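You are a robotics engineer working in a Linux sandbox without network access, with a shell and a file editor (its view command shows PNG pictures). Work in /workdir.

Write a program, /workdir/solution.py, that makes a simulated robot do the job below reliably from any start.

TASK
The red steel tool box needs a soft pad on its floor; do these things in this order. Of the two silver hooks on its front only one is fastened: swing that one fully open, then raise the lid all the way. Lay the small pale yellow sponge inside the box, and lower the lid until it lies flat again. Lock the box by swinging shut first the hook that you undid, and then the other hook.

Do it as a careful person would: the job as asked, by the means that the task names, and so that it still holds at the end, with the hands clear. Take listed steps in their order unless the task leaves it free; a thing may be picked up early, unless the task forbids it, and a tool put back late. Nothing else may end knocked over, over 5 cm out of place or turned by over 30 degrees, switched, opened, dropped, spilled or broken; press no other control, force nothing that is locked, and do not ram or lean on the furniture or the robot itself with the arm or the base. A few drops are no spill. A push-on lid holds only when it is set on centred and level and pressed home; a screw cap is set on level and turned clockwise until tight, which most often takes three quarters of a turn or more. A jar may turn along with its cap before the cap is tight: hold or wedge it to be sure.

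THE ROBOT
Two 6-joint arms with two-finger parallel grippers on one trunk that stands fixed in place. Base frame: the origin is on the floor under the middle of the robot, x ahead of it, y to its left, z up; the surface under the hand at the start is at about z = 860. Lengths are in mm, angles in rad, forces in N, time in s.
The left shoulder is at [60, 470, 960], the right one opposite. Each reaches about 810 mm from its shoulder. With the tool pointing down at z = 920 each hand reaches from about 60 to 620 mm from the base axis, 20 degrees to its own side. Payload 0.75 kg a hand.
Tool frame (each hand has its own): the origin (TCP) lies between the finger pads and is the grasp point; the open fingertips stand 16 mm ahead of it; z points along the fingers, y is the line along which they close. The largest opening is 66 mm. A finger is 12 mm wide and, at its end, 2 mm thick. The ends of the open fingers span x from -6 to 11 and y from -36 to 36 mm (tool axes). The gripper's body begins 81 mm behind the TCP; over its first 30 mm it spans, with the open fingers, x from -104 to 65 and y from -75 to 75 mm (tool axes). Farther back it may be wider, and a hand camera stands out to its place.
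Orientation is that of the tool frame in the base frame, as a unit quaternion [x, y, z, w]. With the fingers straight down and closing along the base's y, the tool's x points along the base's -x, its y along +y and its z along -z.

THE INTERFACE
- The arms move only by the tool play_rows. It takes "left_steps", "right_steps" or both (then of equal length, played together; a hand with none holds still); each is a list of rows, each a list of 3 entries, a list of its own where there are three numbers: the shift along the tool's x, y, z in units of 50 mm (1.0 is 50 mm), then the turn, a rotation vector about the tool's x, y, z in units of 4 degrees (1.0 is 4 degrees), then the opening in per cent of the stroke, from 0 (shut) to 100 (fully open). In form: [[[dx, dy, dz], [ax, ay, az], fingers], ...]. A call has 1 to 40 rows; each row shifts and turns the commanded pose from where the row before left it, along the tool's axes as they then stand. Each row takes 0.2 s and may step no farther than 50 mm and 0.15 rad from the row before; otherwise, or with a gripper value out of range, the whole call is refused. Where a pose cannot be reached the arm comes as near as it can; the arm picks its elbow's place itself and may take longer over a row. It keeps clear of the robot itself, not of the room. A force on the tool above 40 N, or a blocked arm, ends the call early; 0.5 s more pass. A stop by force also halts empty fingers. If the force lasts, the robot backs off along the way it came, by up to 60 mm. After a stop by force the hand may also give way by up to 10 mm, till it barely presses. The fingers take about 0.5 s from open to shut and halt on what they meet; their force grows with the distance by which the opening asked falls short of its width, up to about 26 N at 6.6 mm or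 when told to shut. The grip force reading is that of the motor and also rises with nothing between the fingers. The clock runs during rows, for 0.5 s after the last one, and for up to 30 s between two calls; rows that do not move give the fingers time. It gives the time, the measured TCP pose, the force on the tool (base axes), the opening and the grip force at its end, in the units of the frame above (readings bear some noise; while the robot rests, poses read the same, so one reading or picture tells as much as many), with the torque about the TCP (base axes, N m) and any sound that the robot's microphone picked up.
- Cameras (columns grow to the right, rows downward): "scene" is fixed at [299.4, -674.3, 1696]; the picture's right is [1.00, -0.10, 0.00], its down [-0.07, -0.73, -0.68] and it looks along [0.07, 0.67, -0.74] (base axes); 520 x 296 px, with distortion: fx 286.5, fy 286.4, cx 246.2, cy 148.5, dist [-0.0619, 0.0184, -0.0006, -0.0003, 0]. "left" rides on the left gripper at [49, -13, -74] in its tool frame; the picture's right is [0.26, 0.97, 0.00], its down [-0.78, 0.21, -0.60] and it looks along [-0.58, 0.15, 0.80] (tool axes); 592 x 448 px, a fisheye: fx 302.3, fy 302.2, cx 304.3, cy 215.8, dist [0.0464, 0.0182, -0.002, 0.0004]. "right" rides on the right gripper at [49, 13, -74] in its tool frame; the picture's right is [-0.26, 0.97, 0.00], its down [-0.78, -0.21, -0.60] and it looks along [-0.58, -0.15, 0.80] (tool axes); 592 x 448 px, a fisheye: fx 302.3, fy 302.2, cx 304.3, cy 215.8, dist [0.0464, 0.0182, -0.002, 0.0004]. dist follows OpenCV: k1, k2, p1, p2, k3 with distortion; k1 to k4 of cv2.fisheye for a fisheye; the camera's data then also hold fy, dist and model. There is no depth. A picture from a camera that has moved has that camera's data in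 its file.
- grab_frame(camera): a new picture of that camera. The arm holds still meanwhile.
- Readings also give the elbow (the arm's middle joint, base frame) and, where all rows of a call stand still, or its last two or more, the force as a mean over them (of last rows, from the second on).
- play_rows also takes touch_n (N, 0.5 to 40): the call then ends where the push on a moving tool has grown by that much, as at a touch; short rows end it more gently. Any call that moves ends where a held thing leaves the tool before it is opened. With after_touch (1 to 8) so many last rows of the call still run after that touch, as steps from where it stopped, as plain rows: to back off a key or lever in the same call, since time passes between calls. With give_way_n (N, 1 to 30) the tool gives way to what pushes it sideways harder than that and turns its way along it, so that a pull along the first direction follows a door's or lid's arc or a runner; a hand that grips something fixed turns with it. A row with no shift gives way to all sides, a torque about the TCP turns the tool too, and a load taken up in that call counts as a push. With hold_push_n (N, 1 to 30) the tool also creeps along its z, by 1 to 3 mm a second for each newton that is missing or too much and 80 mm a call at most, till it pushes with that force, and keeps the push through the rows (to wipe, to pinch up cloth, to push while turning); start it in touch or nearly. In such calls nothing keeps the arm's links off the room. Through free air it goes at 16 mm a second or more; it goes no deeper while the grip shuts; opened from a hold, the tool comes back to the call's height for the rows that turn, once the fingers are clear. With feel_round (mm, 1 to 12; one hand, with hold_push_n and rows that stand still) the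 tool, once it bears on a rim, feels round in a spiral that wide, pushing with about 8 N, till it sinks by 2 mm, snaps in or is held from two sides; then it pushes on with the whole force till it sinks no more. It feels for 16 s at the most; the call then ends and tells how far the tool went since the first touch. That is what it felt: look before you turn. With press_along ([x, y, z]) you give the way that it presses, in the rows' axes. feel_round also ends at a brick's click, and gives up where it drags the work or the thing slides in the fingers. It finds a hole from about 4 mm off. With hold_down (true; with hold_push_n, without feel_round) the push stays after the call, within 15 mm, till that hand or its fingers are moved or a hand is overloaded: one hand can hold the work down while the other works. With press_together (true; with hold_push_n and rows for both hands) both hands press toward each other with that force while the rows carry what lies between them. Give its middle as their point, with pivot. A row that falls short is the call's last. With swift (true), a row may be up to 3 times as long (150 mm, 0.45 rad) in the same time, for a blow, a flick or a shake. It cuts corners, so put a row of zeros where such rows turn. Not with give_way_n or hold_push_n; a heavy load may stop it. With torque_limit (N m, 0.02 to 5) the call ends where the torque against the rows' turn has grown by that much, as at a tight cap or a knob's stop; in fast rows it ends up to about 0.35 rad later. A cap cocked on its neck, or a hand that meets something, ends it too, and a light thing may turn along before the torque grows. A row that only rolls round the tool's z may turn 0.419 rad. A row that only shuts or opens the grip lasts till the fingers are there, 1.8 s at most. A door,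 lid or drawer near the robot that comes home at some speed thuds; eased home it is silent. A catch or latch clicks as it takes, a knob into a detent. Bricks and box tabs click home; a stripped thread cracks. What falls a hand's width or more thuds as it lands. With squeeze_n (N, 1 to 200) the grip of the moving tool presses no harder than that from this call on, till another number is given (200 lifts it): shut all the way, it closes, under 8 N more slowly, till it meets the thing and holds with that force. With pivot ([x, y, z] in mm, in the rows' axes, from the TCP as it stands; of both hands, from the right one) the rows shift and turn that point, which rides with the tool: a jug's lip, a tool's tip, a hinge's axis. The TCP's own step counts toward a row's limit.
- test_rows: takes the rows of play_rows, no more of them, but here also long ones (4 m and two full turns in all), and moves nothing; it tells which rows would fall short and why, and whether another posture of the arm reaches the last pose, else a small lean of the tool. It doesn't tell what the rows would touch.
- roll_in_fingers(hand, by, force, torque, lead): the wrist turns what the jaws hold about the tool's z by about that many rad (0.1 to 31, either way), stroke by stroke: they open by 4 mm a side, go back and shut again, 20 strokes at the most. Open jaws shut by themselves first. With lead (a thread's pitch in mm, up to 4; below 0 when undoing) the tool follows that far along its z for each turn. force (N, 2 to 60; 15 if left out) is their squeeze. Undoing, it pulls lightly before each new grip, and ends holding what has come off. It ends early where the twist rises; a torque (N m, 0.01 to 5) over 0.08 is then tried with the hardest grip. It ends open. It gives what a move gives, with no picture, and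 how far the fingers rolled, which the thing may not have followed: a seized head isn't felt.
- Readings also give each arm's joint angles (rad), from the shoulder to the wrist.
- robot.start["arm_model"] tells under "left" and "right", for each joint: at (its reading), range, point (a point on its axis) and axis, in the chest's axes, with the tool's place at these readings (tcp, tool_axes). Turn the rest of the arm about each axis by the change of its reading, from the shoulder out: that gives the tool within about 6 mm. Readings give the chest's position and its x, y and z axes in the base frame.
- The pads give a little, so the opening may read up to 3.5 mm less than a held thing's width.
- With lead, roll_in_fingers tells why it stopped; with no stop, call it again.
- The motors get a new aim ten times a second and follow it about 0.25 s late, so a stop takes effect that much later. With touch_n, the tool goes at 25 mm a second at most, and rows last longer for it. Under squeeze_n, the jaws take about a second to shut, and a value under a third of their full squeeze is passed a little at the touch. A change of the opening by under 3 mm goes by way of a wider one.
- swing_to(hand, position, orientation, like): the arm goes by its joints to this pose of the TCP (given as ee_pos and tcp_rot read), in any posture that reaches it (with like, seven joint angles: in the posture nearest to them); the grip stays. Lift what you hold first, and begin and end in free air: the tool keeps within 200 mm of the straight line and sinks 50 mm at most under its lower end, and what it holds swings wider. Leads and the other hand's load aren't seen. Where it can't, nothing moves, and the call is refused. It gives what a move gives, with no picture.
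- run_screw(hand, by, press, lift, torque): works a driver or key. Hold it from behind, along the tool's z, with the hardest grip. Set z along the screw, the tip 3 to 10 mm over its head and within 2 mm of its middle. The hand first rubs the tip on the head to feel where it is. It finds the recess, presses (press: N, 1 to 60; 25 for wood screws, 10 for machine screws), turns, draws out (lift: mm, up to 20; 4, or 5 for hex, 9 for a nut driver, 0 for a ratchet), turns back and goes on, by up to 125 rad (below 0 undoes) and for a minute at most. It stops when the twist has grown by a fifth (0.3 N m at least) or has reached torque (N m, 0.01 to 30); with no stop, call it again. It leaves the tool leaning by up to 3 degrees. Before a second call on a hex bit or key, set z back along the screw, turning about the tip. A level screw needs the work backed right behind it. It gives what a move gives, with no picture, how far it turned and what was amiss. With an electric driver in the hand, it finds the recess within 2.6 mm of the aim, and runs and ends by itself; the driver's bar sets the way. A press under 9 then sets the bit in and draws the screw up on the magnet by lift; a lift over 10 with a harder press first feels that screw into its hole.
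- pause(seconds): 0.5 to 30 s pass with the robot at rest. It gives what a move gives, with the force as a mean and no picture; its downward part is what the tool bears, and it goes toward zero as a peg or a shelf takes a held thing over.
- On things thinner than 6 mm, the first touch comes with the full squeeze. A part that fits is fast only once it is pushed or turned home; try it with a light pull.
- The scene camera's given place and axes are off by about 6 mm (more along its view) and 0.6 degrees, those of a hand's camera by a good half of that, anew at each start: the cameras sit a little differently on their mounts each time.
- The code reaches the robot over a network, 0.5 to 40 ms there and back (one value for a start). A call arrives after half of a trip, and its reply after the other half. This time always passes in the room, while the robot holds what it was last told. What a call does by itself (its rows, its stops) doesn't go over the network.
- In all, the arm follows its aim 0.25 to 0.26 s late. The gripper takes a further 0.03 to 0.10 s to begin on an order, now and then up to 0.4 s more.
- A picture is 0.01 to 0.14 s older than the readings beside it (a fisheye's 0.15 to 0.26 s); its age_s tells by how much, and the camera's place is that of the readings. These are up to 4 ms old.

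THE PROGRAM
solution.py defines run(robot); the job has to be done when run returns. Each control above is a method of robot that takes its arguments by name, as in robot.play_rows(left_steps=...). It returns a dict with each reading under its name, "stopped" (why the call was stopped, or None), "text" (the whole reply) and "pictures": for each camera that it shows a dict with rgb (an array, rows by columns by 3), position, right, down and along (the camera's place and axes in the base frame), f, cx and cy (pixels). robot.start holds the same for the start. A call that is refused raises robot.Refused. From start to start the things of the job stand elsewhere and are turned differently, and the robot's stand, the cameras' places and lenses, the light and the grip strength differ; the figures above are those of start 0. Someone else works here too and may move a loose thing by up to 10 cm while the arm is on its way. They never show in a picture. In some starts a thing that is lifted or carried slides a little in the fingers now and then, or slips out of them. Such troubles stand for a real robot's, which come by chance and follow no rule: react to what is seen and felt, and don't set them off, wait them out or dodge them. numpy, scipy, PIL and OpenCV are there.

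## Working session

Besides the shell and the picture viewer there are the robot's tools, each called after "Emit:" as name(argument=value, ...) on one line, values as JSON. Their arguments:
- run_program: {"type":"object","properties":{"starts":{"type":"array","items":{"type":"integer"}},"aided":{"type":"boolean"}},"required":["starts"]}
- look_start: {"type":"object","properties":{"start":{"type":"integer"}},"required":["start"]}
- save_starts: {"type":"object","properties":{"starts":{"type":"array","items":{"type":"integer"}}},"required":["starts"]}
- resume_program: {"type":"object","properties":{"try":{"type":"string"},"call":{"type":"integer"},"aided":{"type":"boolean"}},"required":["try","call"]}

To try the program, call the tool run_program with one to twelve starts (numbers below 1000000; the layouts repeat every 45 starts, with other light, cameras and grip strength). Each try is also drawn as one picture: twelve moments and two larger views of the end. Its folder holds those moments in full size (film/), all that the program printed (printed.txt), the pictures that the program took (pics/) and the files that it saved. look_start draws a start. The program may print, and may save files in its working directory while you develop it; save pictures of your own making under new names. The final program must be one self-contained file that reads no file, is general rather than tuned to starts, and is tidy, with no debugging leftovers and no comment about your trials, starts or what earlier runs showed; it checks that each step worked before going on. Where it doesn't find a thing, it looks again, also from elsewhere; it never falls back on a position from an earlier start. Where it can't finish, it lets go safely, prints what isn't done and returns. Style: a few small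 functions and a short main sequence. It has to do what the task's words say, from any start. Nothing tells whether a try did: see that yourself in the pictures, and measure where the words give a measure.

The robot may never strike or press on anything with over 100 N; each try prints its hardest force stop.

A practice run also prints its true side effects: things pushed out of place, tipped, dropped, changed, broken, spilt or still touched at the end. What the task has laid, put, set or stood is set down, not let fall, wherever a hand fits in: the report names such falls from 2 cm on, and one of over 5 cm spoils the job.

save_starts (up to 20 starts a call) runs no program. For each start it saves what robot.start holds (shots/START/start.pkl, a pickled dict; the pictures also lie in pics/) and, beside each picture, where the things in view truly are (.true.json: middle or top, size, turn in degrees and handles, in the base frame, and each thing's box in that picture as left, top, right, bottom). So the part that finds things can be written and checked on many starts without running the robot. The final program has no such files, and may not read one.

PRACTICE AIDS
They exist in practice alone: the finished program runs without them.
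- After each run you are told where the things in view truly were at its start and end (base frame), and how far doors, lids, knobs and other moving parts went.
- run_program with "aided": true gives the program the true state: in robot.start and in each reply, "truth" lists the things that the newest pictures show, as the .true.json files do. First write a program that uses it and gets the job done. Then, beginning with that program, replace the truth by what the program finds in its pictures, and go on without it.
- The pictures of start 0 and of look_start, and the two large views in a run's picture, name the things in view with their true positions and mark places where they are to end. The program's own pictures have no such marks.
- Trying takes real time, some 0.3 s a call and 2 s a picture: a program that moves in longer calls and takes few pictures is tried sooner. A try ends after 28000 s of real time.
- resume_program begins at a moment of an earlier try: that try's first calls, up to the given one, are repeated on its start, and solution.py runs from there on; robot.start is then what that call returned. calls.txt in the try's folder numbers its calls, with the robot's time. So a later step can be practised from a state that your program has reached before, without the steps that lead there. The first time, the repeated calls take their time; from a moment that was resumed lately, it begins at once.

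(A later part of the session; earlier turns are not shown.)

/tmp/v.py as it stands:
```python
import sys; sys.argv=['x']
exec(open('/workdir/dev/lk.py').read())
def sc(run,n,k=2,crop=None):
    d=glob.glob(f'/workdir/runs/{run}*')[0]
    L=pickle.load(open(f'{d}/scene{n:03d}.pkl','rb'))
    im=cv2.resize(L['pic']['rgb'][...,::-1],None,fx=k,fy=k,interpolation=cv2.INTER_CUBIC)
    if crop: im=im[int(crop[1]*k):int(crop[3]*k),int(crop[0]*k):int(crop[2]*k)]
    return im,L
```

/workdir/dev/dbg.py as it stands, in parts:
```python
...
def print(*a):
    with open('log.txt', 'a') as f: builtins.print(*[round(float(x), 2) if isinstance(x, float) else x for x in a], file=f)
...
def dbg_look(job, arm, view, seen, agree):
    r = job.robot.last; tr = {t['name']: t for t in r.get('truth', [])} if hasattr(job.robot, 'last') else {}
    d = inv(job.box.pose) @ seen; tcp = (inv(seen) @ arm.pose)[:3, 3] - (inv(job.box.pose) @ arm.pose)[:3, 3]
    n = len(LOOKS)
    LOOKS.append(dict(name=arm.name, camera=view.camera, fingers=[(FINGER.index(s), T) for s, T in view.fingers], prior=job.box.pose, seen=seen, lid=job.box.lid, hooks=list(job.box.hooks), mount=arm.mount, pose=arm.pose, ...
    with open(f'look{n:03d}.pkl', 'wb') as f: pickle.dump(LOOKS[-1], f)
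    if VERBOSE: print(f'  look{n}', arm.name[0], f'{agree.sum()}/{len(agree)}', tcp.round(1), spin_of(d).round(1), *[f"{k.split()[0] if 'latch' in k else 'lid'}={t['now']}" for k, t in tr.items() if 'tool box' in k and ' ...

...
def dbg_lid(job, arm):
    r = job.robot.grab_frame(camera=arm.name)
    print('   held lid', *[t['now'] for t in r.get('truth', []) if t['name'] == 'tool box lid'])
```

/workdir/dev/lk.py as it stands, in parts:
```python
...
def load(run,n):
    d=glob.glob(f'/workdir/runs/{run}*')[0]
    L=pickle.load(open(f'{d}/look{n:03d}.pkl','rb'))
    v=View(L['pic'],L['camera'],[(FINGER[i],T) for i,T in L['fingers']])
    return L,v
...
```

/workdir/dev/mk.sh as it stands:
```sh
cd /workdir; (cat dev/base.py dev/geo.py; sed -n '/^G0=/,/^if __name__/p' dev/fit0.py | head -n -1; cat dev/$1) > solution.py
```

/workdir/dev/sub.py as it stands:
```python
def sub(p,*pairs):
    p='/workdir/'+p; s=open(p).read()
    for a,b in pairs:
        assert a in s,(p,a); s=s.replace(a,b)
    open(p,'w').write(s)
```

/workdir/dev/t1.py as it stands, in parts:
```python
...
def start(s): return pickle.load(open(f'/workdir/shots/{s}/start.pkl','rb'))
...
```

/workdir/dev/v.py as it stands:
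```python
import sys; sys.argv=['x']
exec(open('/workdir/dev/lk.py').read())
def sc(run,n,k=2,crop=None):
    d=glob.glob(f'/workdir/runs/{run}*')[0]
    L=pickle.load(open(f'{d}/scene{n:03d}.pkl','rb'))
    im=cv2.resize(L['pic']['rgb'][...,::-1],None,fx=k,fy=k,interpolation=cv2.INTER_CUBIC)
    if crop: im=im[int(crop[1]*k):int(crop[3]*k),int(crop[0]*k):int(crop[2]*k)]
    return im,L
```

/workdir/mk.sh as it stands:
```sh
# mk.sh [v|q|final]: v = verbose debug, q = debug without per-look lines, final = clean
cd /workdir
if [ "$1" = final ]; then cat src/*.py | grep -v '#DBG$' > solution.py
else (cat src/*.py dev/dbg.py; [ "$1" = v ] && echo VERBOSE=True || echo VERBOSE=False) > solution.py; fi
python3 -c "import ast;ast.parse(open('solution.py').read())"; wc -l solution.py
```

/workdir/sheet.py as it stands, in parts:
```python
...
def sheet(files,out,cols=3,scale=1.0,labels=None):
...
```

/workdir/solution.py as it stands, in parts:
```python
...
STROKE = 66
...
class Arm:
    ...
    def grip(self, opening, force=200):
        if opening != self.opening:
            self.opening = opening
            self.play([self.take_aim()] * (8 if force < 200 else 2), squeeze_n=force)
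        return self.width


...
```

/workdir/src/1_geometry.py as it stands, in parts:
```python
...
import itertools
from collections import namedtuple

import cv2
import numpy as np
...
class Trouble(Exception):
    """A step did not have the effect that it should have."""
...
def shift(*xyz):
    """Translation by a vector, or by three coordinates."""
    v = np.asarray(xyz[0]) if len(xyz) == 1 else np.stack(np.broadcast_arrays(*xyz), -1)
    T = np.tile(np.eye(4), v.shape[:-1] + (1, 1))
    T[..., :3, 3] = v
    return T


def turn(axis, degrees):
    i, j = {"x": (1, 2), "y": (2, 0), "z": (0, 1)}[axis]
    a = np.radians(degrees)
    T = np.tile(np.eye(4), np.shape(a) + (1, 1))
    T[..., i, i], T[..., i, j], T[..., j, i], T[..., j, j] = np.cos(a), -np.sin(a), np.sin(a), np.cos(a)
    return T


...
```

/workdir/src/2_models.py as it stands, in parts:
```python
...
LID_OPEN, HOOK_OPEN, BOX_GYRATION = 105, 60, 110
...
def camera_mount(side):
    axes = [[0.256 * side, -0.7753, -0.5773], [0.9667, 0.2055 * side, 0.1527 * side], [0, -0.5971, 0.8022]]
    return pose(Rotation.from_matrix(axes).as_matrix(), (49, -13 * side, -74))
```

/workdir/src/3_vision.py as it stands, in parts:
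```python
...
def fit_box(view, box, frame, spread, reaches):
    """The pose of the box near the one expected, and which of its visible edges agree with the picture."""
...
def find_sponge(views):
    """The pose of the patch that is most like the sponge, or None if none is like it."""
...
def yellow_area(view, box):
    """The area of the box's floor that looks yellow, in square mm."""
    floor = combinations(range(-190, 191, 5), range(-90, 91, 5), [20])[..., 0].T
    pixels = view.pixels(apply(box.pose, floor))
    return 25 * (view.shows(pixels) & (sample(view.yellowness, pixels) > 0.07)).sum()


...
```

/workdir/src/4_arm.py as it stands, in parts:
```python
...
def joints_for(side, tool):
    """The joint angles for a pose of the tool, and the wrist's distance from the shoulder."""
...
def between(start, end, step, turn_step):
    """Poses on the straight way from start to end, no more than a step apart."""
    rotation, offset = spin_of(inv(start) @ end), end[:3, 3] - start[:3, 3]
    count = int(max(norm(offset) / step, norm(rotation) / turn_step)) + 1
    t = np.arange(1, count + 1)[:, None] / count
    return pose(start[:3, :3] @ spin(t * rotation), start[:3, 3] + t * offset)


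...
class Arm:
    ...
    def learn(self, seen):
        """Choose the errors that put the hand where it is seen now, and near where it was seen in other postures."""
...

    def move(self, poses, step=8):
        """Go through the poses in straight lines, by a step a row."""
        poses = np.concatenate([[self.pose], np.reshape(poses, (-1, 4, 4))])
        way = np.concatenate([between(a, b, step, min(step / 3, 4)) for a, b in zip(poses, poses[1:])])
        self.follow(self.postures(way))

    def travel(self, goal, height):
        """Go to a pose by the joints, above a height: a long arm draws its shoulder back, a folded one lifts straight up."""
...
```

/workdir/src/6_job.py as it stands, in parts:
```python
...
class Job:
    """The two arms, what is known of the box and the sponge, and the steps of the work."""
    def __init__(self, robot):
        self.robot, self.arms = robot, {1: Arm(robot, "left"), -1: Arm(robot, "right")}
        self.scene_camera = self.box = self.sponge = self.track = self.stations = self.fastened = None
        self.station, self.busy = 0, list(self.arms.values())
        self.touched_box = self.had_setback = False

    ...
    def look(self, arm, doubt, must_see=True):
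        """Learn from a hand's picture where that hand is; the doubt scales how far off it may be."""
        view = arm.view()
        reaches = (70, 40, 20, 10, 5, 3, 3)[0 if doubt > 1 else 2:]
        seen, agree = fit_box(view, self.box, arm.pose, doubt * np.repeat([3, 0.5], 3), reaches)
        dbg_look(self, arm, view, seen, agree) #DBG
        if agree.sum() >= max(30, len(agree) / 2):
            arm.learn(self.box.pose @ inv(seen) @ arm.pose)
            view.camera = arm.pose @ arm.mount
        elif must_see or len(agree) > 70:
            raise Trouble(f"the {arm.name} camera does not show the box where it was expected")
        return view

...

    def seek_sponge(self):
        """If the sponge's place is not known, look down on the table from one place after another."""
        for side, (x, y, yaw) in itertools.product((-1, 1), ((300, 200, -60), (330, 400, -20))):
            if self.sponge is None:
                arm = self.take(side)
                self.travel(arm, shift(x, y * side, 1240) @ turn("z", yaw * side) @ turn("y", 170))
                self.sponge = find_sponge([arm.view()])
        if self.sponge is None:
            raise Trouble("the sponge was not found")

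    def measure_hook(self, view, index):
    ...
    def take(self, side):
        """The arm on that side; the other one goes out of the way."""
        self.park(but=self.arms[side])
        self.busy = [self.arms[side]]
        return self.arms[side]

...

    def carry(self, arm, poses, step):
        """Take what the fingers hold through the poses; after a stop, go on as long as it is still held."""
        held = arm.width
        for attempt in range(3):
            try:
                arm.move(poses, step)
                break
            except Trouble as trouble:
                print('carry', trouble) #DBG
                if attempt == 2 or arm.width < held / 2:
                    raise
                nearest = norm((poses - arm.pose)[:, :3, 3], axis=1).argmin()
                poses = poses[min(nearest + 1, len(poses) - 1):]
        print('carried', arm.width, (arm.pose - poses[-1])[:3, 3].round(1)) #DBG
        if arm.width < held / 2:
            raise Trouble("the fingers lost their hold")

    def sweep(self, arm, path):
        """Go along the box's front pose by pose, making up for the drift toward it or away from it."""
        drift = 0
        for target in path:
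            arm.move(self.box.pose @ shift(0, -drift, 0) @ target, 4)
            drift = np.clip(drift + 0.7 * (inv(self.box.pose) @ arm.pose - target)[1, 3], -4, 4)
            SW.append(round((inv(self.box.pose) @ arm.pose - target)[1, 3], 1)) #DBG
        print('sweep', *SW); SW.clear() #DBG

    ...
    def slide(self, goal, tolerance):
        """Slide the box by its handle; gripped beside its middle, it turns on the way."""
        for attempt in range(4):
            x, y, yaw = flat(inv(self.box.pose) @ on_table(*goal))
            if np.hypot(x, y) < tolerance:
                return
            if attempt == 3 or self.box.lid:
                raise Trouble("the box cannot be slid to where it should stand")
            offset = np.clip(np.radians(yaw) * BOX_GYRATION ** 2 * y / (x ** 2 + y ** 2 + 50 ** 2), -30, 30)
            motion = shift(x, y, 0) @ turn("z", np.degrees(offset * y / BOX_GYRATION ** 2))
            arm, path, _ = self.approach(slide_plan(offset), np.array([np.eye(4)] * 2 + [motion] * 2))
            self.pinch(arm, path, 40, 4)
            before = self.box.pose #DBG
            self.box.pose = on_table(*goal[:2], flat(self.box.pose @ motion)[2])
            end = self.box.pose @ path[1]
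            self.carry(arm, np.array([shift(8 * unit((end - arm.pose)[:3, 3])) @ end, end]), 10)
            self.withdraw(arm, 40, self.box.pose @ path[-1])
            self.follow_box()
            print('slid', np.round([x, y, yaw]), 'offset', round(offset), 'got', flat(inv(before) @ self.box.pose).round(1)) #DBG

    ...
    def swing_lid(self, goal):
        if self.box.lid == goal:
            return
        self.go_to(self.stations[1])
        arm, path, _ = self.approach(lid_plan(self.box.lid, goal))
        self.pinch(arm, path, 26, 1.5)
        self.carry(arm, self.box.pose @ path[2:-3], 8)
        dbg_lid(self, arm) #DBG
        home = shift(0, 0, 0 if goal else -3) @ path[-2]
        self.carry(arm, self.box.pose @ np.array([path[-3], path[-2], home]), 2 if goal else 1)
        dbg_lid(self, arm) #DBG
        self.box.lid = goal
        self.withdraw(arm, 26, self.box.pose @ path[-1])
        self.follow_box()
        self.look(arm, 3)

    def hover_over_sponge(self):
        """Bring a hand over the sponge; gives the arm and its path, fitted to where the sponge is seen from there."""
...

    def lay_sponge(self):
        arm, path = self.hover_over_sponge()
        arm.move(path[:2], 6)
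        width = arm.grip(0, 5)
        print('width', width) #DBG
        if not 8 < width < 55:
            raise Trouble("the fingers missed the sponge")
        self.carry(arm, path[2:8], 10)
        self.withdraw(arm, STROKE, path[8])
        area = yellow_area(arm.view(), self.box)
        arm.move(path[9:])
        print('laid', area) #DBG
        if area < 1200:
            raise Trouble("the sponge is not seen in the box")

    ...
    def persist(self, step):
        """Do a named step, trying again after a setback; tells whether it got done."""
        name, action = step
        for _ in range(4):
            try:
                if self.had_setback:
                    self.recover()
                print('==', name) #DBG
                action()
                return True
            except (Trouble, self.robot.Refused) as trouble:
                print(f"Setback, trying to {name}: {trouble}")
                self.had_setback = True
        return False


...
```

```bash
cd /workdir; cat > /tmp/w2.py <<'E'
import pickle,numpy as np
from numpy.linalg import norm
res=pickle.load(open('/tmp/bench.pkl','rb'))
for f,far,o in res:
    ks=list(o); d=max(norm(o[a][2]-o[b][2]) for a in ks for b in ks)
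    if d>4.5: print(f[6:8],f[14:16],f[-7:-4],'far' if far else 'near',*[f'| {o[k][0]}/{o[k][1]} {norm(o[k][2]):.0f}' for k in ks])
E
python3 /tmp/w2.py > /tmp/o.txt; wc -l /tmp/o.txt; grep -v ' 00[01] ' /tmp/o.txt; echo; grep ' 00[01] ' /tmp/o.txt | head -8
```

```text
21 /tmp/o.txt
17 34 004 far | 35/97 8 | 35/97 8 | 35/97 8 | 61/106 26
17 9/ 002 far | 89/89 10 | 89/89 10 | 89/89 10 | 25/86 4
18 10 020 far | 67/100 30 | 147/151 1 | 147/151 1 | 147/151 1
18 10 023 far | 156/175 21 | 155/175 21 | 156/175 21 | 87/175 14
18 10 024 far | 68/98 27 | 140/146 2 | 140/146 2 | 140/146 2
18 24 006 far | 134/134 22 | 134/134 22 | 134/134 22 | 34/136 10
20 50 019 far | 110/127 18 | 107/127 15 | 107/127 15 | 22/132 5
20 52 009 far | 106/206 19 | 105/206 18 | 188/209 1 | 188/209 1
20 59 023 far | 119/136 17 | 101/128 14 | 101/128 14 | 17/142 3
20 92 021 far | 114/130 14 | 108/129 12 | 108/129 12 | 31/133 12
21 54 021 far | 81/154 11 | 161/167 2 | 161/167 2 | 161/167 2
21 55 020 far | 72/104 29 | 149/150 1 | 149/150 1 | 149/150 1
21 56 002 far | 127/127 12 | 127/127 12 | 127/127 12 | 55/137 15
21 56 022 far | 72/109 33 | 145/151 3 | 145/151 3 | 146/151 3
21 57 011 far | 62/69 12 | 62/69 12 | 62/69 12 | 16/68 2

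17 9/ 001 far | 237/237 22 | 237/237 22 | 237/237 22 | 181/239 19
18 10 000 far | 256/257 17 | 256/257 17 | 256/257 17 | 18/245 11
20 50 000 far | 253/258 26 | 253/258 26 | 253/258 26 | 140/258 20
21 55 000 far | 245/248 16 | 245/248 16 | 245/248 16 | 190/252 21
21 61 000 far | 200/200 25 | 200/200 25 | 200/200 25 | 49/207 16
21 65 000 far | 177/215 23 | 177/215 23 | 177/215 23 | 107/200 11
```

```bash
cd /workdir; cp -r src bak/src_021; python3 - <<'E'
exec(open('dev/sub.py').read())
sub('src/1_geometry.py',("from collections import namedtuple\n","from collections import namedtuple\nfrom contextlib import suppress\n"))
sub('src/4_arm.py',
('''    def move(self, poses, step=8):
        """Go through the poses in straight lines, by a step a row."""
        poses = np.concatenate([[self.pose], np.reshape(poses, (-1, 4, 4))])
        way = np.concatenate([between(a, b, step, min(step / 3, 4)) for a, b in zip(poses, poses[1:])])
''','''    def move(self, poses, steps=8):
        """Go through the poses in straight lines, by a step a row; each line may have its own step."""
        poses = np.concatenate([[self.pose], np.reshape(poses, (-1, 4, 4))])
        lines = zip(poses, poses[1:], np.broadcast_to(steps, len(poses) - 1))
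        way = np.concatenate([between(start, end, step, min(step / 3, 4)) for start, end, step in lines])
'''))
sub('src/6_job.py',
('''        view = arm.view()
        reaches = (70, 40, 20, 10, 5, 3, 3)[0 if doubt > 1 else 2:]
        seen, agree = fit_box(view, self.box, arm.pose, doubt * np.repeat([3, 0.5], 3), reaches)
        dbg_look(self, arm, view, seen, agree) #DBG
        if agree.sum() >= max(30, len(agree) / 2):
            arm.learn(self.box.pose @ inv(seen) @ arm.pose)
''','''        view, spread, reaches = arm.view(), doubt * np.repeat([3, 0.5], 3), (70, 40, 20, 10, 5, 3, 3)
        fits = [fit_box(view, self.box, arm.pose, spread, reaches[n:]) for n in ((2, 3, 0) if doubt > 1 else (2, 3))]
        seen, agree = max(fits, key=lambda fit: fit[1].sum())
        dbg_look(self, arm, view, seen, agree) #DBG
        hand = self.box.pose @ inv(seen) @ arm.pose
        if agree.sum() >= max(30, len(agree) / 2) and norm((hand - arm.pose)[:3, 3]) < 55:
            arm.learn(hand)
'''),
('''    def seek_sponge(self):
        """If the sponge's place is not known, look down on the table from one place after another."""
        for side, (x, y, yaw) in itertools.product((-1, 1), ((300, 200, -60), (330, 400, -20))):
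            if self.sponge is None:
                arm = self.take(side)
                self.travel(arm, shift(x, y * side, 1240) @ turn("z", yaw * side) @ turn("y", 170))
                self.sponge = find_sponge([arm.view()])
        if self.sponge is None:
            raise Trouble("the sponge was not found")
''','''    def views_from_above(self):
        """Look down on the table from one place after another."""
        for side, (x, y, yaw) in itertools.product((-1, 1), ((300, 200, -60), (330, 400, -20))):
            arm = self.take(side)
            self.travel(arm, shift(x, y * side, 1250) @ turn("z", yaw * side) @ turn("y", 185))
            yield arm.view()

    def seek_sponge(self):
        """Look for the sponge if its place is not known."""
        views = self.views_from_above()
        while self.sponge is None:
            view = next(views, None)
            if view is None:
                raise Trouble("the sponge was not found")
            self.sponge = find_sponge([view])
'''),
(open('src/6_job.py').read().split("    def carry(")[1].split("    def sweep(")[0],
'''self, arm, poses, steps, resting=False):
        """Take what is held through the poses. If the way stays blocked, take it back, unless it rests on the table."""
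        held, way, at = arm.width, np.concatenate([[arm.pose], poses]), 0
        for _ in range(3):
            with suppress(Trouble):
                arm.move(poses[at:], np.broadcast_to(steps, len(poses))[at:])
            print('carried', arm.width, (arm.pose - poses[-1])[:3, 3].round(1)) #DBG
            if arm.width < held / 2:
                raise Trouble("the fingers lost their hold")
            gaps = norm((way - arm.pose)[:, :3, 3], axis=1)
            if gaps[-1] < 18:
                return
            at = gaps[:-1].argmin()
        if not resting:
            arm.move(way[at::-1])
        raise Trouble("the way was blocked")

'''),
("@ end, end]), 10)","@ end, end]), 10, resting=True)"),
('''        self.carry(arm, self.box.pose @ path[2:-3], 8)
        dbg_lid(self, arm) #DBG
        home = shift(0, 0, 0 if goal else -3) @ path[-2]
        self.carry(arm, self.box.pose @ np.array([path[-3], path[-2], home]), 2 if goal else 1)
        dbg_lid(self, arm) #DBG
''','''        arc = np.array([*path[2:-1], shift(0, 0, 0 if goal else -3) @ path[-2]])
        self.carry(arm, self.box.pose @ arc, [8] * (len(arc) - 3) + [2 if goal else 1] * 3)
'''),
('''    def lay_sponge(self):
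        arm, path = self.hover_over_sponge()
''','''    def lay_sponge(self):
        self.swing_lid(LID_OPEN)
        try:
            arm, path = self.hover_over_sponge()
        except Trouble:
            if self.touched_sponge and any(yellow_area(view, self.box) > 1200 for view in self.views_from_above()):
                print("The sponge slipped into the box and lies out of the fingers' reach there.")
                return
            raise
        self.touched_sponge = True
'''),
("self.touched_box = self.had_setback = False","self.touched_box = self.touched_sponge = self.had_setback = False"),
)
E
sed -n '/def carry/,/def sweep/p' src/6_job.py | head -5
cat > /tmp/w.py <<'E'
exec(open('/workdir/dev/v.py').read())
for x,y,yaw in ((300,200,-60),(330,400,-20)):
  for p in (170,185,195):
    T=shift(x,y,1250)@turn('z',yaw)@turn('y',p); j,r=joints_for(1,T); C=T@camera_mount(1)
    print(x,y,p,j.round(),round(r),'camera looks at',(C[:3,3]+C[:3,2]*(860-C[2,3])/C[2,2]).round())
E
python3 /tmp/w.py
```

```text
    def carry(self, arm, poses, steps, resting=False):
        """Take what is held through the poses. If the way stays blocked, take it back, unless it rests on the table."""
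        held, way, at = arm.width, np.concatenate([[arm.pose], poses]), 0
        for _ in range(3):
            with suppress(Trouble):
300 200 170 [-47.  20.  29.  -3. 122.  11.] 587 camera looks at [ 578. -107.  860.]
300 200 185 [-49.  38.   0.   2. 147.  13.] 618 camera looks at [480.  31. 860.]
300 200 195 [-50.  40.   0.   6. 154.  15.] 635 camera looks at [432. 102. 860.]
330 400 170 [-14.   1.  52.  -1. 117.   6.] 545 camera looks at [741. 344. 860.]
330 400 185 [-15.  12.  39.   1. 134.   6.] 572 camera looks at [576. 386. 860.]
330 400 195 [-15.  19.  30.   2. 145.   6.] 585 camera looks at [495. 410. 860.]
```

```bash
cd /workdir; python3 - <<'E'
exec(open('dev/sub.py').read())
sub('src/6_job.py',('shift(x, y * side, 1250) @ turn("z", yaw * side) @ turn("y", 185)','shift(x, y * side, 1240) @ turn("z", yaw * side) @ turn("y", 170)'))
E
cat > dev/faults.py <<'E'
FAULTS = {81: 'drop_table', 152: 'drop_box', 929: 'drop_rim', 229: 'sponge_moved', 925: 'box_moved', 488: 'lid_slip', 937: 'drop_box', 199: 'box_moved_late', 909: 'sponge_lost'}
_carry, _lay, _unhook, _lid, _init = Job.carry, Job.lay_sponge, Job.unhook, Job.swing_lid, Job.__init__
def init(self, robot):
    _init(self, robot); x = robot.start['pictures']['scene']['position'][0]
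    self.fault = FAULTS[min(FAULTS, key=lambda k: abs(k - x))]; print('FAULT', self.fault)
def fire(self, *names):
    if self.fault in names:
        name, self.fault = self.fault, None; print('FIRE', name); return name
def carry(self, arm, poses, steps, **k):
    name = fire(self, 'drop_table', 'drop_box', 'drop_rim') if len(poses) == 6 else fire(self, 'lid_slip') if len(poses) > 10 else None
    if name:
        arm.move(poses[:{'drop_table': 2, 'drop_rim': 3, 'drop_box': 4, 'lid_slip': 3}[name]])
        arm.grip(STROKE); arm.grip(0, 5)
        raise Trouble('injected loss')
    return _carry(self, arm, poses, steps, **k)
def lay(self):
    if fire(self, 'sponge_moved'): self.sponge = shift(60, -80, 0) @ self.sponge @ turn('z', 40)
    if fire(self, 'sponge_lost'): self.sponge = None
    return _lay(self)
def unhook(self):
    if fire(self, 'box_moved'):
        self.box.pose = shift(-30, 90, 0) @ self.box.pose; self.track[0, :2] += [-30, 90]
    return _unhook(self)
def lid(self, goal):
    if goal == 0 and fire(self, 'box_moved_late'): self.box.pose = shift(0, -70, 0) @ self.box.pose
    return _lid(self, goal)
Job.__init__, Job.carry, Job.lay_sponge, Job.unhook, Job.swing_lid = init, carry, lay, unhook, lid
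E
bash mk.sh v; cat dev/faults.py >> solution.py
```

```text
1182 solution.py
```

Emit:
run_program(starts=[2,5,1,8,7,13,23,4,26], aided=true)

```text
start 2: the program ran to its end; ended at 478 s after 170 calls; force stops 0; side effects: none; picture: runs/022_start2/film.png
truly, at the start (base frame, mm): left tool box latch middle [352.0, 220.0, 974.0], turned to 0.0 degrees (shut 0.0, open 60.0); tool box lid middle [466.0, 111.0, 1017.0], turned to -0.0 degrees (shut 0.0, open 105.0); waxing sponge middle [350.0, -170.0, 874.0]; tool box middle [468.0, 111.0, 922.0], turned -87.0 degrees; right tool box latch middle [367.0, -42.0, 955.0], turned to 60.0 degrees (shut 0.0, open 60.0); drill direction switch middle [509.0, -429.0, 1024.0], slid to 5.0 (shut -5.0, open 5.0); cordless drill middle [514.0, -429.0, 998.0], turned 82.0 degrees; drill trigger middle [517.0, -407.0, 1015.0], slid to -0.0 (shut 0.0, open 8.0); drill chuck middle [528.0, -331.0, 1058.0], turned to 0.0 degrees (shut 0.0, open 360.0); drill battery middle [514.0, -424.0, 884.0], turned 82.0 degrees; drill battery release latch middle [522.0, -368.0, 886.0], turned to -0.0 degrees (shut 0.0, open 14.0); ball-peen hammer middle [532.0, -698.0, 873.0], turned 86.0 degrees
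truly, at the end (base frame, mm): left tool box latch middle [347.0, 215.0, 974.0], turned to 0.1 degrees (shut 0.0, open 60.0); tool box lid middle [460.0, 105.0, 1017.0], turned to -0.0 degrees (shut 0.0, open 105.0); tool box middle [462.0, 105.0, 922.0], turned -87.0 degrees; right tool box latch middle [359.0, -25.0, 974.0], turned to 0.0 degrees (shut 0.0, open 60.0); drill direction switch middle [509.0, -429.0, 1024.0], slid to 5.0 (shut -5.0, open 5.0); cordless drill middle [514.0, -429.0, 998.0], turned 82.0 degrees
truly, parts that move: left tool box latch turns from 0 (shut) to 60 (open) degrees: 0 at the start, 0 to 60 on the way, 0.1 at the end; tool box lid turns from 0 (shut) to 105 (open) degrees: -0 at the start, -0 to 105 on the way, -0 at the end; right tool box latch turns from 0 (shut) to 60 (open) degrees: 60 at the start, -0 to 60 on the way, 0 at the end; drill direction switch slides from -5 (shut) to 5 (open) mm: 5 at the start, 5 to 5 on the way, 5 at the end; drill trigger slides from 0 (shut) to 8 (open) mm: -0 at the start, -0 to -0 on the way, -0 at the end; drill chuck turns from 0 (shut) to 360 (open) degrees: 0 at the start, 0 to 0 on the way, 0 at the end; drill battery release latch turns from 0 (shut) to 14 (open) degrees: -0 at the start, -0 to -0 on the way, -0 at the end

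start 5: the program ran to its end; ended at 503 s after 179 calls; force stops 0; side effects: none; picture: runs/022_start5/film.png
truly, at the start (base frame, mm): left tool box latch middle [373.0, 222.0, 974.0], turned to 0.0 degrees (shut 0.0, open 60.0); tool box lid middle [477.0, 104.0, 1017.0], turned to -0.0 degrees (shut 0.0, open 105.0); waxing sponge middle [350.0, -170.0, 874.0]; tool box middle [479.0, 104.0, 922.0], turned -92.0 degrees; right tool box latch middle [365.0, -40.0, 955.0], turned to 60.0 degrees (shut 0.0, open 60.0); drill direction switch middle [509.0, -429.0, 1024.0], slid to 5.0 (shut -5.0, open 5.0); cordless drill middle [514.0, -429.0, 998.0], turned 82.0 degrees; drill trigger middle [517.0, -407.0, 1015.0], slid to -0.0 (shut 0.0, open 8.0); drill chuck middle [528.0, -331.0, 1058.0], turned to 0.0 degrees (shut 0.0, open 360.0); drill battery middle [514.0, -424.0, 884.0], turned 82.0 degrees; drill battery release latch middle [522.0, -368.0, 886.0], turned to -0.0 degrees (shut 0.0, open 14.0); ball-peen hammer middle [532.0, -698.0, 873.0], turned 86.0 degrees
truly, at the end (base frame, mm): left tool box latch middle [372.0, 215.0, 974.0], turned to 0.1 degrees (shut 0.0, open 60.0); tool box lid middle [474.0, 96.0, 1017.0], turned to -0.0 degrees (shut 0.0, open 105.0); tool box middle [476.0, 96.0, 922.0], turned -92.0 degrees; right tool box latch middle [362.0, -25.0, 974.0], turned to 0.0 degrees (shut 0.0, open 60.0); drill direction switch middle [509.0, -429.0, 1024.0], slid to 5.0 (shut -5.0, open 5.0); cordless drill middle [514.0, -429.0, 998.0], turned 82.0 degrees
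truly, parts that move: left tool box latch turns from 0 (shut) to 60 (open) degrees: 0 at the start, 0 to 60 on the way, 0.1 at the end; tool box lid turns from 0 (shut) to 105 (open) degrees: -0 at the start, -0 to 105 on the way, -0 at the end; right tool box latch turns from 0 (shut) to 60 (open) degrees: 60 at the start, -0 to 60 on the way, 0 at the end; drill direction switch slides from -5 (shut) to 5 (open) mm: 5 at the start, 5 to 5 on the way, 5 at the end; drill trigger slides from 0 (shut) to 8 (open) mm: -0 at the start, -0 to -0 on the way, -0 at the end; drill chuck turns from 0 (shut) to 360 (open) degrees: 0 at the start, 0 to 0 on the way, 0 at the end; drill battery release latch turns from 0 (shut) to 14 (open) degrees: -0 at the start, -0 to -0 on the way, -0 at the end

start 1: the program ran to its end; ended at 615 s after 249 calls; force stops 0; side effects: none; picture: runs/022_start1/film.png
truly, at the start (base frame, mm): left tool box latch middle [579.0, -197.0, 974.0], turned to 0.0 degrees (shut 0.0, open 60.0); tool box lid middle [458.0, -96.0, 1017.0], turned to -0.0 degrees (shut 0.0, open 105.0); waxing sponge middle [350.0, -370.0, 874.0]; tool box middle [456.0, -96.0, 922.0], turned 97.0 degrees; right tool box latch middle [546.0, 64.0, 955.0], turned to 60.0 degrees (shut 0.0, open 60.0); steel bench block middle [530.0, 470.0, 870.0], turned -97.0 degrees; wooden vee block middle [515.0, 330.0, 876.0], turned -86.0 degrees; drill chuck middle [527.0, -531.0, 1058.0], turned to 0.0 degrees (shut 0.0, open 360.0)
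truly, at the end (base frame, mm): left tool box latch middle [574.0, -196.0, 974.0], turned to 0.1 degrees (shut 0.0, open 60.0); tool box lid middle [454.0, -94.0, 1017.0], turned to -0.0 degrees (shut 0.0, open 105.0); tool box middle [452.0, -94.0, 922.0], turned 96.0 degrees; right tool box latch middle [547.0, 42.0, 974.0], turned to 0.1 degrees (shut 0.0, open 60.0); drill chuck middle [527.0, -531.0, 1058.0], turned to 0.0 degrees (shut 0.0, open 360.0)
truly, parts that move: left tool box latch turns from 0 (shut) to 60 (open) degrees: 0 at the start, 0 to 60 on the way, 0.1 at the end; tool box lid turns from 0 (shut) to 105 (open) degrees: -0 at the start, -0 to 105 on the way, -0 at the end; right tool box latch turns from 0 (shut) to 60 (open) degrees: 60 at the start, -0 to 60 on the way, 0.1 at the end; drill chuck turns from 0 (shut) to 360 (open) degrees: 0 at the start, 0 to 0 on the way, 0 at the end; broom head bristles turns from 0 (shut) to 28 (open) degrees: 0.1 at the start, 0.1 to 0.1 on the way, 0.1 at the end; drill battery release latch turns from 0 (shut) to 14 (open) degrees: -0 at the start, -0 to -0 on the way, -0 at the end; drill trigger slides from 0 (shut) to 8 (open) mm: -0 at the start, -0 to -0 on the way, -0 at the end; drill direction switch slides from -5 (shut) to 5 (open) mm: 5 at the start, 5 to 5 on the way, 5 at the end

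start 8: the program ran to its end; ended at 427 s after 165 calls; force stops 0; side effects: none; picture: runs/022_start8/film.png
truly, at the start (base frame, mm): left tool box latch middle [362.0, 242.0, 974.0], turned to 0.0 degrees (shut 0.0, open 60.0); tool box lid middle [466.0, 124.0, 1017.0], turned to -0.0 degrees (shut 0.0, open 105.0); waxing sponge middle [350.0, -170.0, 874.0]; tool box middle [468.0, 124.0, 922.0], turned -92.0 degrees; right tool box latch middle [354.0, -20.0, 955.0], turned to 60.0 degrees (shut 0.0, open 60.0); drill direction switch middle [509.0, -429.0, 1024.0], slid to 5.0 (shut -5.0, open 5.0); cordless drill middle [514.0, -429.0, 998.0], turned 82.0 degrees; drill trigger middle [517.0, -407.0, 1015.0], slid to -0.0 (shut 0.0, open 8.0); drill chuck middle [528.0, -331.0, 1058.0], turned to 0.0 degrees (shut 0.0, open 360.0); drill battery middle [514.0, -424.0, 884.0], turned 82.0 degrees; drill battery release latch middle [522.0, -368.0, 886.0], turned to -0.0 degrees (shut 0.0, open 14.0); ball-peen hammer middle [532.0, -698.0, 873.0], turned 86.0 degrees
truly, at the end (base frame, mm): left tool box latch middle [361.0, 237.0, 974.0], turned to 0.1 degrees (shut 0.0, open 60.0); tool box lid middle [465.0, 119.0, 1017.0], turned to -0.0 degrees (shut 0.0, open 105.0); tool box middle [467.0, 119.0, 922.0], turned -92.0 degrees; right tool box latch middle [354.0, -3.0, 974.0], turned to 0.0 degrees (shut 0.0, open 60.0); drill chuck middle [528.0, -331.0, 1058.0], turned to 0.0 degrees (shut 0.0, open 360.0); drill direction switch middle [509.0, -429.0, 1024.0], slid to 5.0 (shut -5.0, open 5.0); drill trigger middle [517.0, -407.0, 1015.0], slid to -0.0 (shut 0.0, open 8.0); cordless drill middle [514.0,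 -429.0, 998.0], turned 82.0 degrees
truly, parts that move: left tool box latch turns from 0 (shut) to 60 (open) degrees: 0 at the start, 0 to 60 on the way, 0.1 at the end; tool box lid turns from 0 (shut) to 105 (open) degrees: -0 at the start, -0 to 105 on the way, -0 at the end; right tool box latch turns from 0 (shut) to 60 (open) degrees: 60 at the start, -0 to 60 on the way, 0 at the end; drill direction switch slides from -5 (shut) to 5 (open) mm: 5 at the start, 5 to 5 on the way, 5 at the end; drill trigger slides from 0 (shut) to 8 (open) mm: -0 at the start, -0 to -0 on the way, -0 at the end; drill chuck turns from 0 (shut) to 360 (open) degrees: 0 at the start, 0 to 0 on the way, 0 at the end; drill battery release latch turns from 0 (shut) to 14 (open) degrees: -0 at the start, -0 to -0 on the way, -0 at the end

start 7: the program ran to its end; ended at 546 s after 219 calls; force stops 0; side effects: none; picture: runs/022_start7/film.png
truly, at the start (base frame, mm): left tool box latch middle [596.0, -152.0, 974.0], turned to 0.0 degrees (shut 0.0, open 60.0); tool box lid middle [473.0, -53.0, 1017.0], turned to -0.0 degrees (shut 0.0, open 105.0); waxing sponge middle [350.0, -370.0, 874.0]; tool box middle [471.0, -53.0, 922.0], turned 98.0 degrees; right tool box latch middle [559.0, 108.0, 955.0], turned to 60.0 degrees (shut 0.0, open 60.0); drill chuck middle [528.0, -531.0, 1058.0], turned to 0.0 degrees (shut 0.0, open 360.0); drill trigger middle [517.0, -607.0, 1015.0], slid to -0.0 (shut 0.0, open 8.0); drill direction switch middle [509.0, -629.0, 1024.0], slid to 5.0 (shut -5.0, open 5.0); cordless drill middle [514.0, -629.0, 998.0], turned 82.0 degrees; drill battery release latch middle [522.0, -568.0, 886.0], turned to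 -0.0 degrees (shut 0.0, open 14.0); steel bench block middle [530.0, 470.0, 870.0], turned -97.0 degrees; drill battery middle [514.0, -624.0, 884.0], turned 82.0 degrees; wooden vee block middle [515.0, 330.0, 876.0], turned -86.0 degrees; centre punch middle [595.0, -485.0, 865.0], turned -102.0 degrees
truly, at the end (base frame, mm): left tool box latch middle [590.0, -148.0, 974.0], turned to 0.1 degrees (shut 0.0, open 60.0); tool box lid middle [469.0, -47.0, 1017.0], turned to -0.0 degrees (shut 0.0, open 105.0); tool box middle [467.0, -48.0, 922.0], turned 97.0 degrees; right tool box latch middle [560.0, 90.0, 974.0], turned to 0.0 degrees (shut 0.0, open 60.0); drill chuck middle [528.0, -531.0, 1058.0], turned to 0.0 degrees (shut 0.0, open 360.0)
truly, parts that move: left tool box latch turns from 0 (shut) to 60 (open) degrees: 0 at the start, 0 to 60 on the way, 0.1 at the end; tool box lid turns from 0 (shut) to 105 (open) degrees: -0 at the start, -0 to 105 on the way, -0 at the end; right tool box latch turns from 0 (shut) to 60 (open) degrees: 60 at the start, -0 to 60 on the way, 0 at the end; drill chuck turns from 0 (shut) to 360 (open) degrees: 0 at the start, 0 to 0 on the way, 0 at the end; drill trigger slides from 0 (shut) to 8 (open) mm: -0 at the start, -0 to -0 on the way, -0 at the end; drill direction switch slides from -5 (shut) to 5 (open) mm: 5 at the start, 5 to 5 on the way, 5 at the end; drill battery release latch turns from 0 (shut) to 14 (open) degrees: -0 at the start, -0 to -0 on the way, -0 at the end; broom head bristles turns from 0 (shut) to 28 (open) degrees: 0.1 at the start, 0.1 to 0.1 on the way, 0.1 at the end

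start 13: the program ran to its end; ended at 428 s after 170 calls; force stops 0; side effects: none; picture: runs/022_start13/film.png
truly, at the start (base frame, mm): left tool box latch middle [321.0, 235.0, 974.0], turned to 0.0 degrees (shut 0.0, open 60.0); tool box lid middle [454.0, 151.0, 1017.0], turned to -0.0 degrees (shut 0.0, open 105.0); waxing sponge middle [350.0, -170.0, 874.0]; tool box middle [456.0, 151.0, 922.0], turned -75.0 degrees; right tool box latch middle [387.0, -19.0, 955.0], turned to 60.0 degrees (shut 0.0, open 60.0); drill direction switch middle [509.0, -429.0, 1024.0], slid to 5.0 (shut -5.0, open 5.0); cordless drill middle [514.0, -429.0, 998.0], turned 82.0 degrees; drill trigger middle [517.0, -407.0, 1015.0], slid to -0.0 (shut 0.0, open 8.0); drill chuck middle [528.0, -331.0, 1058.0], turned to 0.0 degrees (shut 0.0, open 360.0); drill battery middle [514.0, -424.0, 884.0], turned 82.0 degrees; drill battery release latch middle [522.0, -368.0, 886.0], turned to -0.0 degrees (shut 0.0, open 14.0); ball-peen hammer middle [532.0, -698.0, 873.0], turned 86.0 degrees
truly, at the end (base frame, mm): left tool box latch middle [320.0, 230.0, 974.0], turned to 0.1 degrees (shut 0.0, open 60.0); tool box lid middle [452.0, 146.0, 1017.0], turned to -0.0 degrees (shut 0.0, open 105.0); tool box middle [455.0, 146.0, 922.0], turned -76.0 degrees; right tool box latch middle [380.0, -2.0, 974.0], turned to 0.0 degrees (shut 0.0, open 60.0); drill chuck middle [528.0, -331.0, 1058.0], turned to 0.0 degrees (shut 0.0, open 360.0); drill direction switch middle [509.0, -429.0, 1024.0], slid to 5.0 (shut -5.0, open 5.0); drill trigger middle [517.0, -407.0, 1015.0], slid to -0.0 (shut 0.0, open 8.0); cordless drill middle [514.0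, -429.0, 998.0], turned 82.0 degrees
truly, parts that move: left tool box latch turns from 0 (shut) to 60 (open) degrees: 0 at the start, 0 to 60 on the way, 0.1 at the end; tool box lid turns from 0 (shut) to 105 (open) degrees: -0 at the start, -0 to 105 on the way, -0 at the end; right tool box latch turns from 0 (shut) to 60 (open) degrees: 60 at the start, -0 to 60 on the way, 0 at the end; drill direction switch slides from -5 (shut) to 5 (open) mm: 5 at the start, 5 to 5 on the way, 5 at the end; drill trigger slides from 0 (shut) to 8 (open) mm: -0 at the start, -0 to -0 on the way, -0 at the end; drill chuck turns from 0 (shut) to 360 (open) degrees: 0 at the start, 0 to 0 on the way, 0 at the end; drill battery release latch turns from 0 (shut) to 14 (open) degrees: -0 at the start, -0 to -0 on the way, -0 at the end

start 23: the program ran to its end; ended at 561 s after 226 calls; force stops 0; side effects: none; picture: runs/022_start23/film.png
truly, at the start (base frame, mm): left tool box latch middle [604.0, 24.0, 974.0], turned to 0.0 degrees (shut 0.0, open 60.0); tool box lid middle [479.0, 120.0, 1017.0], turned to -0.0 degrees (shut 0.0, open 105.0); waxing sponge middle [350.0, -170.0, 874.0]; tool box middle [477.0, 120.0, 922.0], turned 99.0 degrees; right tool box latch middle [561.0, 283.0, 955.0], turned to 60.0 degrees (shut 0.0, open 60.0); drill direction switch middle [509.0, -429.0, 1024.0], slid to 5.0 (shut -5.0, open 5.0); cordless drill middle [514.0, -429.0, 998.0], turned 82.0 degrees; drill trigger middle [517.0, -407.0, 1015.0], slid to -0.0 (shut 0.0, open 8.0); drill chuck middle [528.0, -331.0, 1058.0], turned to 0.0 degrees (shut 0.0, open 360.0); drill battery middle [514.0, -424.0, 884.0], turned 82.0 degrees;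 drill battery release latch middle [522.0, -368.0, 886.0], turned to -0.0 degrees (shut 0.0, open 14.0); ball-peen hammer middle [532.0, -698.0, 873.0], turned 86.0 degrees
truly, at the end (base frame, mm): left tool box latch middle [602.0, 20.0, 974.0], turned to 0.1 degrees (shut 0.0, open 60.0); tool box lid middle [476.0, 115.0, 1017.0], turned to -0.0 degrees (shut 0.0, open 105.0); tool box middle [474.0, 115.0, 922.0], turned 100.0 degrees; right tool box latch middle [560.0, 257.0, 974.0], turned to 0.0 degrees (shut 0.0, open 60.0); drill chuck middle [528.0, -331.0, 1058.0], turned to 0.0 degrees (shut 0.0, open 360.0); drill direction switch middle [509.0, -429.0, 1024.0], slid to 5.0 (shut -5.0, open 5.0); drill trigger middle [517.0, -407.0, 1015.0], slid to -0.0 (shut 0.0, open 8.0); cordless drill middle [514.0, -429.0, 998.0], turned 82.0 degrees
truly, parts that move: left tool box latch turns from 0 (shut) to 60 (open) degrees: 0 at the start, 0 to 60 on the way, 0.1 at the end; tool box lid turns from 0 (shut) to 105 (open) degrees: -0 at the start, -0 to 105 on the way, -0 at the end; right tool box latch turns from 0 (shut) to 60 (open) degrees: 60 at the start, -0 to 60 on the way, 0 at the end; drill direction switch slides from -5 (shut) to 5 (open) mm: 5 at the start, 5 to 5 on the way, 5 at the end; drill trigger slides from 0 (shut) to 8 (open) mm: -0 at the start, -0 to -0 on the way, -0 at the end; drill chuck turns from 0 (shut) to 360 (open) degrees: 0 at the start, 0 to 0 on the way, 0 at the end; drill battery release latch turns from 0 (shut) to 14 (open) degrees: -0 at the start, -0 to -0 on the way, -0 at the end; broom head bristles turns from 0 (shut) to 28 (open) degrees: 0.1 at the start, 0.1 to 0.1 on the way, 0.1 at the end

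start 4: the program ran to its end; ended at 546 s after 193 calls; force stops 0; side effects: none; picture: runs/022_start4/film.png
truly, at the start (base frame, mm): left tool box latch middle [366.0, 249.0, 974.0], turned to 0.0 degrees (shut 0.0, open 60.0); tool box lid middle [473.0, 133.0, 1017.0], turned to -0.0 degrees (shut 0.0, open 105.0); waxing sponge middle [350.0, -170.0, 874.0]; tool box middle [475.0, 133.0, 922.0], turned -90.0 degrees; right tool box latch middle [365.0, -14.0, 955.0], turned to 60.0 degrees (shut 0.0, open 60.0); drill direction switch middle [509.0, -429.0, 1024.0], slid to 5.0 (shut -5.0, open 5.0); cordless drill middle [514.0, -429.0, 998.0], turned 82.0 degrees; drill trigger middle [517.0, -407.0, 1015.0], slid to -0.0 (shut 0.0, open 8.0); drill chuck middle [528.0, -331.0, 1058.0], turned to 0.0 degrees (shut 0.0, open 360.0); drill battery middle [514.0, -424.0, 884.0], turned 82.0 degrees; drill battery release latch middle [522.0, -368.0, 886.0], turned to -0.0 degrees (shut 0.0, open 14.0); ball-peen hammer middle [532.0, -698.0, 873.0], turned 86.0 degrees
truly, at the end (base frame, mm): left tool box latch middle [366.0, 246.0, 974.0], turned to 0.1 degrees (shut 0.0, open 60.0); tool box lid middle [470.0, 129.0, 1017.0], turned to -0.0 degrees (shut 0.0, open 105.0); tool box middle [473.0, 129.0, 922.0], turned -91.0 degrees; right tool box latch middle [361.0, 6.0, 974.0], turned to 0.0 degrees (shut 0.0, open 60.0); drill direction switch middle [509.0, -429.0, 1024.0], slid to 5.0 (shut -5.0, open 5.0); cordless drill middle [514.0, -429.0, 998.0], turned 82.0 degrees; drill trigger middle [517.0, -407.0, 1015.0], slid to -0.0 (shut 0.0, open 8.0)
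truly, parts that move: left tool box latch turns from 0 (shut) to 60 (open) degrees: 0 at the start, 0 to 60 on the way, 0.1 at the end; tool box lid turns from 0 (shut) to 105 (open) degrees: -0 at the start, -0 to 105 on the way, -0 at the end; right tool box latch turns from 0 (shut) to 60 (open) degrees: 60 at the start, -0 to 60 on the way, 0 at the end; drill direction switch slides from -5 (shut) to 5 (open) mm: 5 at the start, 5 to 5 on the way, 5 at the end; drill trigger slides from 0 (shut) to 8 (open) mm: -0 at the start, -0 to -0 on the way, -0 at the end; drill chuck turns from 0 (shut) to 360 (open) degrees: 0 at the start, 0 to 0 on the way, 0 at the end; drill battery release latch turns from 0 (shut) to 14 (open) degrees: -0 at the start, -0 to -0 on the way, -0 at the end

start 26: the program ran to its end; ended at 553 s after 221 calls; force stops 0; side effects: none; picture: runs/022_start26/film.png
truly, at the start (base frame, mm): left tool box latch middle [553.0, -112.0, 974.0], turned to 0.0 degrees (shut 0.0, open 60.0); tool box lid middle [458.0, 14.0, 1017.0], turned to -0.0 degrees (shut 0.0, open 105.0); waxing sponge middle [350.0, -270.0, 874.0]; tool box middle [456.0, 14.0, 922.0], turned 84.0 degrees; right tool box latch middle [581.0, 150.0, 955.0], turned to 60.0 degrees (shut 0.0, open 60.0); drill chuck middle [528.0, -431.0, 1058.0], turned to 0.0 degrees (shut 0.0, open 360.0); drill direction switch middle [509.0, -529.0, 1024.0], slid to 5.0 (shut -5.0, open 5.0); drill trigger middle [517.0, -507.0, 1015.0], slid to -0.0 (shut 0.0, open 8.0); cordless drill middle [514.0, -529.0, 998.0], turned 82.0 degrees; drill battery release latch middle [522.0, -468.0, 886.0], turned to -0.0 degrees (shut 0.0, open 14.0);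 drill battery middle [514.0, -524.0, 884.0], turned 82.0 degrees; wooden vee block middle [515.0, 430.0, 876.0], turned -86.0 degrees; steel bench block middle [530.0, 570.0, 870.0], turned -97.0 degrees; centre punch middle [595.0, -385.0, 865.0], turned -102.0 degrees; ball-peen hammer middle [532.0, -798.0, 873.0], turned 86.0 degrees
truly, at the end (base frame, mm): left tool box latch middle [549.0, -118.0, 974.0], turned to 0.1 degrees (shut 0.0, open 60.0); tool box lid middle [453.0, 7.0, 1017.0], turned to -0.0 degrees (shut 0.0, open 105.0); tool box middle [451.0, 7.0, 922.0], turned 84.0 degrees; right tool box latch middle [572.0, 121.0, 974.0], turned to 0.0 degrees (shut 0.0, open 60.0); drill chuck middle [528.0, -431.0, 1058.0], turned to 0.0 degrees (shut 0.0, open 360.0); drill direction switch middle [509.0, -529.0, 1024.0], slid to 5.0 (shut -5.0, open 5.0); drill trigger middle [517.0, -507.0, 1015.0], slid to -0.0 (shut 0.0, open 8.0); cordless drill middle [514.0, -529.0, 998.0], turned 82.0 degrees
truly, parts that move: left tool box latch turns from 0 (shut) to 60 (open) degrees: 0 at the start, 0 to 60 on the way, 0.1 at the end; tool box lid turns from 0 (shut) to 105 (open) degrees: -0 at the start, -0 to 105 on the way, -0 at the end; right tool box latch turns from 0 (shut) to 60 (open) degrees: 60 at the start, -0 to 60 on the way, 0 at the end; drill chuck turns from 0 (shut) to 360 (open) degrees: 0 at the start, 0 to 0 on the way, 0 at the end; drill direction switch slides from -5 (shut) to 5 (open) mm: 5 at the start, 5 to 5 on the way, 5 at the end; drill trigger slides from 0 (shut) to 8 (open) mm: -0 at the start, -0 to -0 on the way, -0 at the end; drill battery release latch turns from 0 (shut) to 14 (open) degrees: -0 at the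 start, -0 to -0 on the way, -0 at the end; broom head bristles turns from 0 (shut) to 28 (open) degrees: 0.1 at the start, 0.1 to 0.1 on the way, 0.1 at the end
```

```bash
cd /workdir; for d in runs/022*; do echo "## ${d: -2} $(grep -E '^FIRE' $d/log.txt)"; sed -n '/^FIRE/,$p' $d/log.txt | grep -E '^Setback|^survey|^sponge|^hover|^width|^laid|^The|Done|Not done|STOP|sound' | sed 's/Setback, trying to//; s/array//; s/  */ /g' | cut -c1-110 | tr '\n' '|'; echo; done
```

```text
## t1 FIRE drop_rim
 lay the sponge in the box: injected loss|survey 0.98 105 [296.9 39. 97. ] 0.94|sponge 0.93 [(([ 317., -204., 95.]), 9)]|sponge 0.7340362 [(([ 321., -206., 96.]), 6)]|hover [-2. -4. 0. 6.]|width 35.4|laid 3400|Done.|
## 13 FIRE lid_slip
 sound 118.8 ['heard: thud']| raise the lid: injected loss|survey 0.97 0 [297.7 151.6 -75.2] 0.95|sponge 0.94 [(([ 345., -172., 100.]), -1)]|sponge 0.79658467 [(([ 340., -173., 101.]), 9)]|hover [-1. 4. 1. 9.]|width 36.4|laid 3775|Done.|
## t2 FIRE drop_table
 lay the sponge in the box: injected loss|survey 0.98 105 [302.8 127.6 -86.9] 0.89|sponge 0.94 [(([ 336., -173., 94.]), 5)]|sponge 0.88478434 [(([ 333., -177., 94.]), 1)]|hover [-4. 3. 0. 1.]|width 35.1|laid 3000|Done.|
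## 23 FIRE drop_box
 lay the sponge in the box: injected loss|survey 0.99 105 [301.2 113.5 99.5] 0.91|sponge 0.92 [(([313., 30., 96.]), -1)]|sponge 0.95 [(([314., 37., -80.]), 15)]|hover [ 7. -2. 3. 15.]|width 34.3|laid 3375|Done.|
## 26 FIRE sponge_lost
sponge 0 []|sponge 0 []|sponge 0.25487354 [(([ 524., -509., 108.]), -8)]|sponge 0.34087688 [(([467., 443., 92.]), 6)]| lay the sponge in the box: the sponge was not found|survey 0.99 105 [290.1 53.1 82.4] 0.92|sponge 0.92 [(([ 333., -277., 100.]), 9)]|sponge 0.91466045 [(([ 338., -277., 100.]), 7)]|hover [-2. -5. 0. 7.]|width 36.1|laid 3550|Done.|
## t4 FIRE box_moved_late
 lower the lid: the box has been moved|survey 0.98 105 [293. 133.5 -90.6] 0.93|sponge 0.91 [(([284., 75., 80.]), -10)]|Done.|
## t5 FIRE drop_box
 lay the sponge in the box: injected loss|survey 0.99 105 [313.7 125.5 -93.1] 0.88|sponge 0.9 [(([330., 34., 93.]), -3)]|sponge 0.95 [(([332., 37., 96.]), 13)]|hover [ 3. -3. 3. 13.]|width 33.2|laid 3275|Done.|
## t7 FIRE box_moved
 open the fastened hook: the right camera does not show the box where it was expected|survey 0.99 0 [463.2 -49.7 98.5] 0.9|sponge 0.86 [(([ 344., -370., 100.]), 4)]|sponge 0.9018005 [(([ 347., -373., 100.]), 5)]|hover [-3. -2. 0. 5.]|width 36.7|laid 3425|Done.|
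## t8 FIRE sponge_moved
sponge 0 []| lay the sponge in the box: the sponge is not where it was|survey 0.98 105 [300.7 144.2 -92. ] 0.78|sponge 0.94 [(([ 344., -153., 100.]), -4)]|sponge 0.8758508 [(([ 345., -161., 99.]), 5)]|hover [-8. 1. -1. 5.]|width 36.0|laid 2850|Done.|
```

```bash
cd /workdir; cat > /tmp/w.py <<'E'
exec(open('/workdir/dev/v.py').read())
d='runs/022_start26'
Ls=[pickle.load(open(f,'rb'))['pic']['rgb'] for f in sorted(glob.glob(d+'/look*.pkl'))]
ims=[];ns=[]
for f in sorted(glob.glob(d+'/pics/*right.png')+glob.glob(d+'/pics/*left.png'))[2:]:
    im=cv2.imread(f)
    if any((im[...,::-1]==L).all() for L in Ls): continue
    J=json.load(open(f[:-3]+'json'))
    if J['position'][2]>1200: ims.append(im); ns.append(f[-13:]+str(np.round(J['position'])))
sheet(ims[:4],'/tmp/a.png',4,0.65,ns)
E
python3 /tmp/w.py
```

```text
(no output)
```

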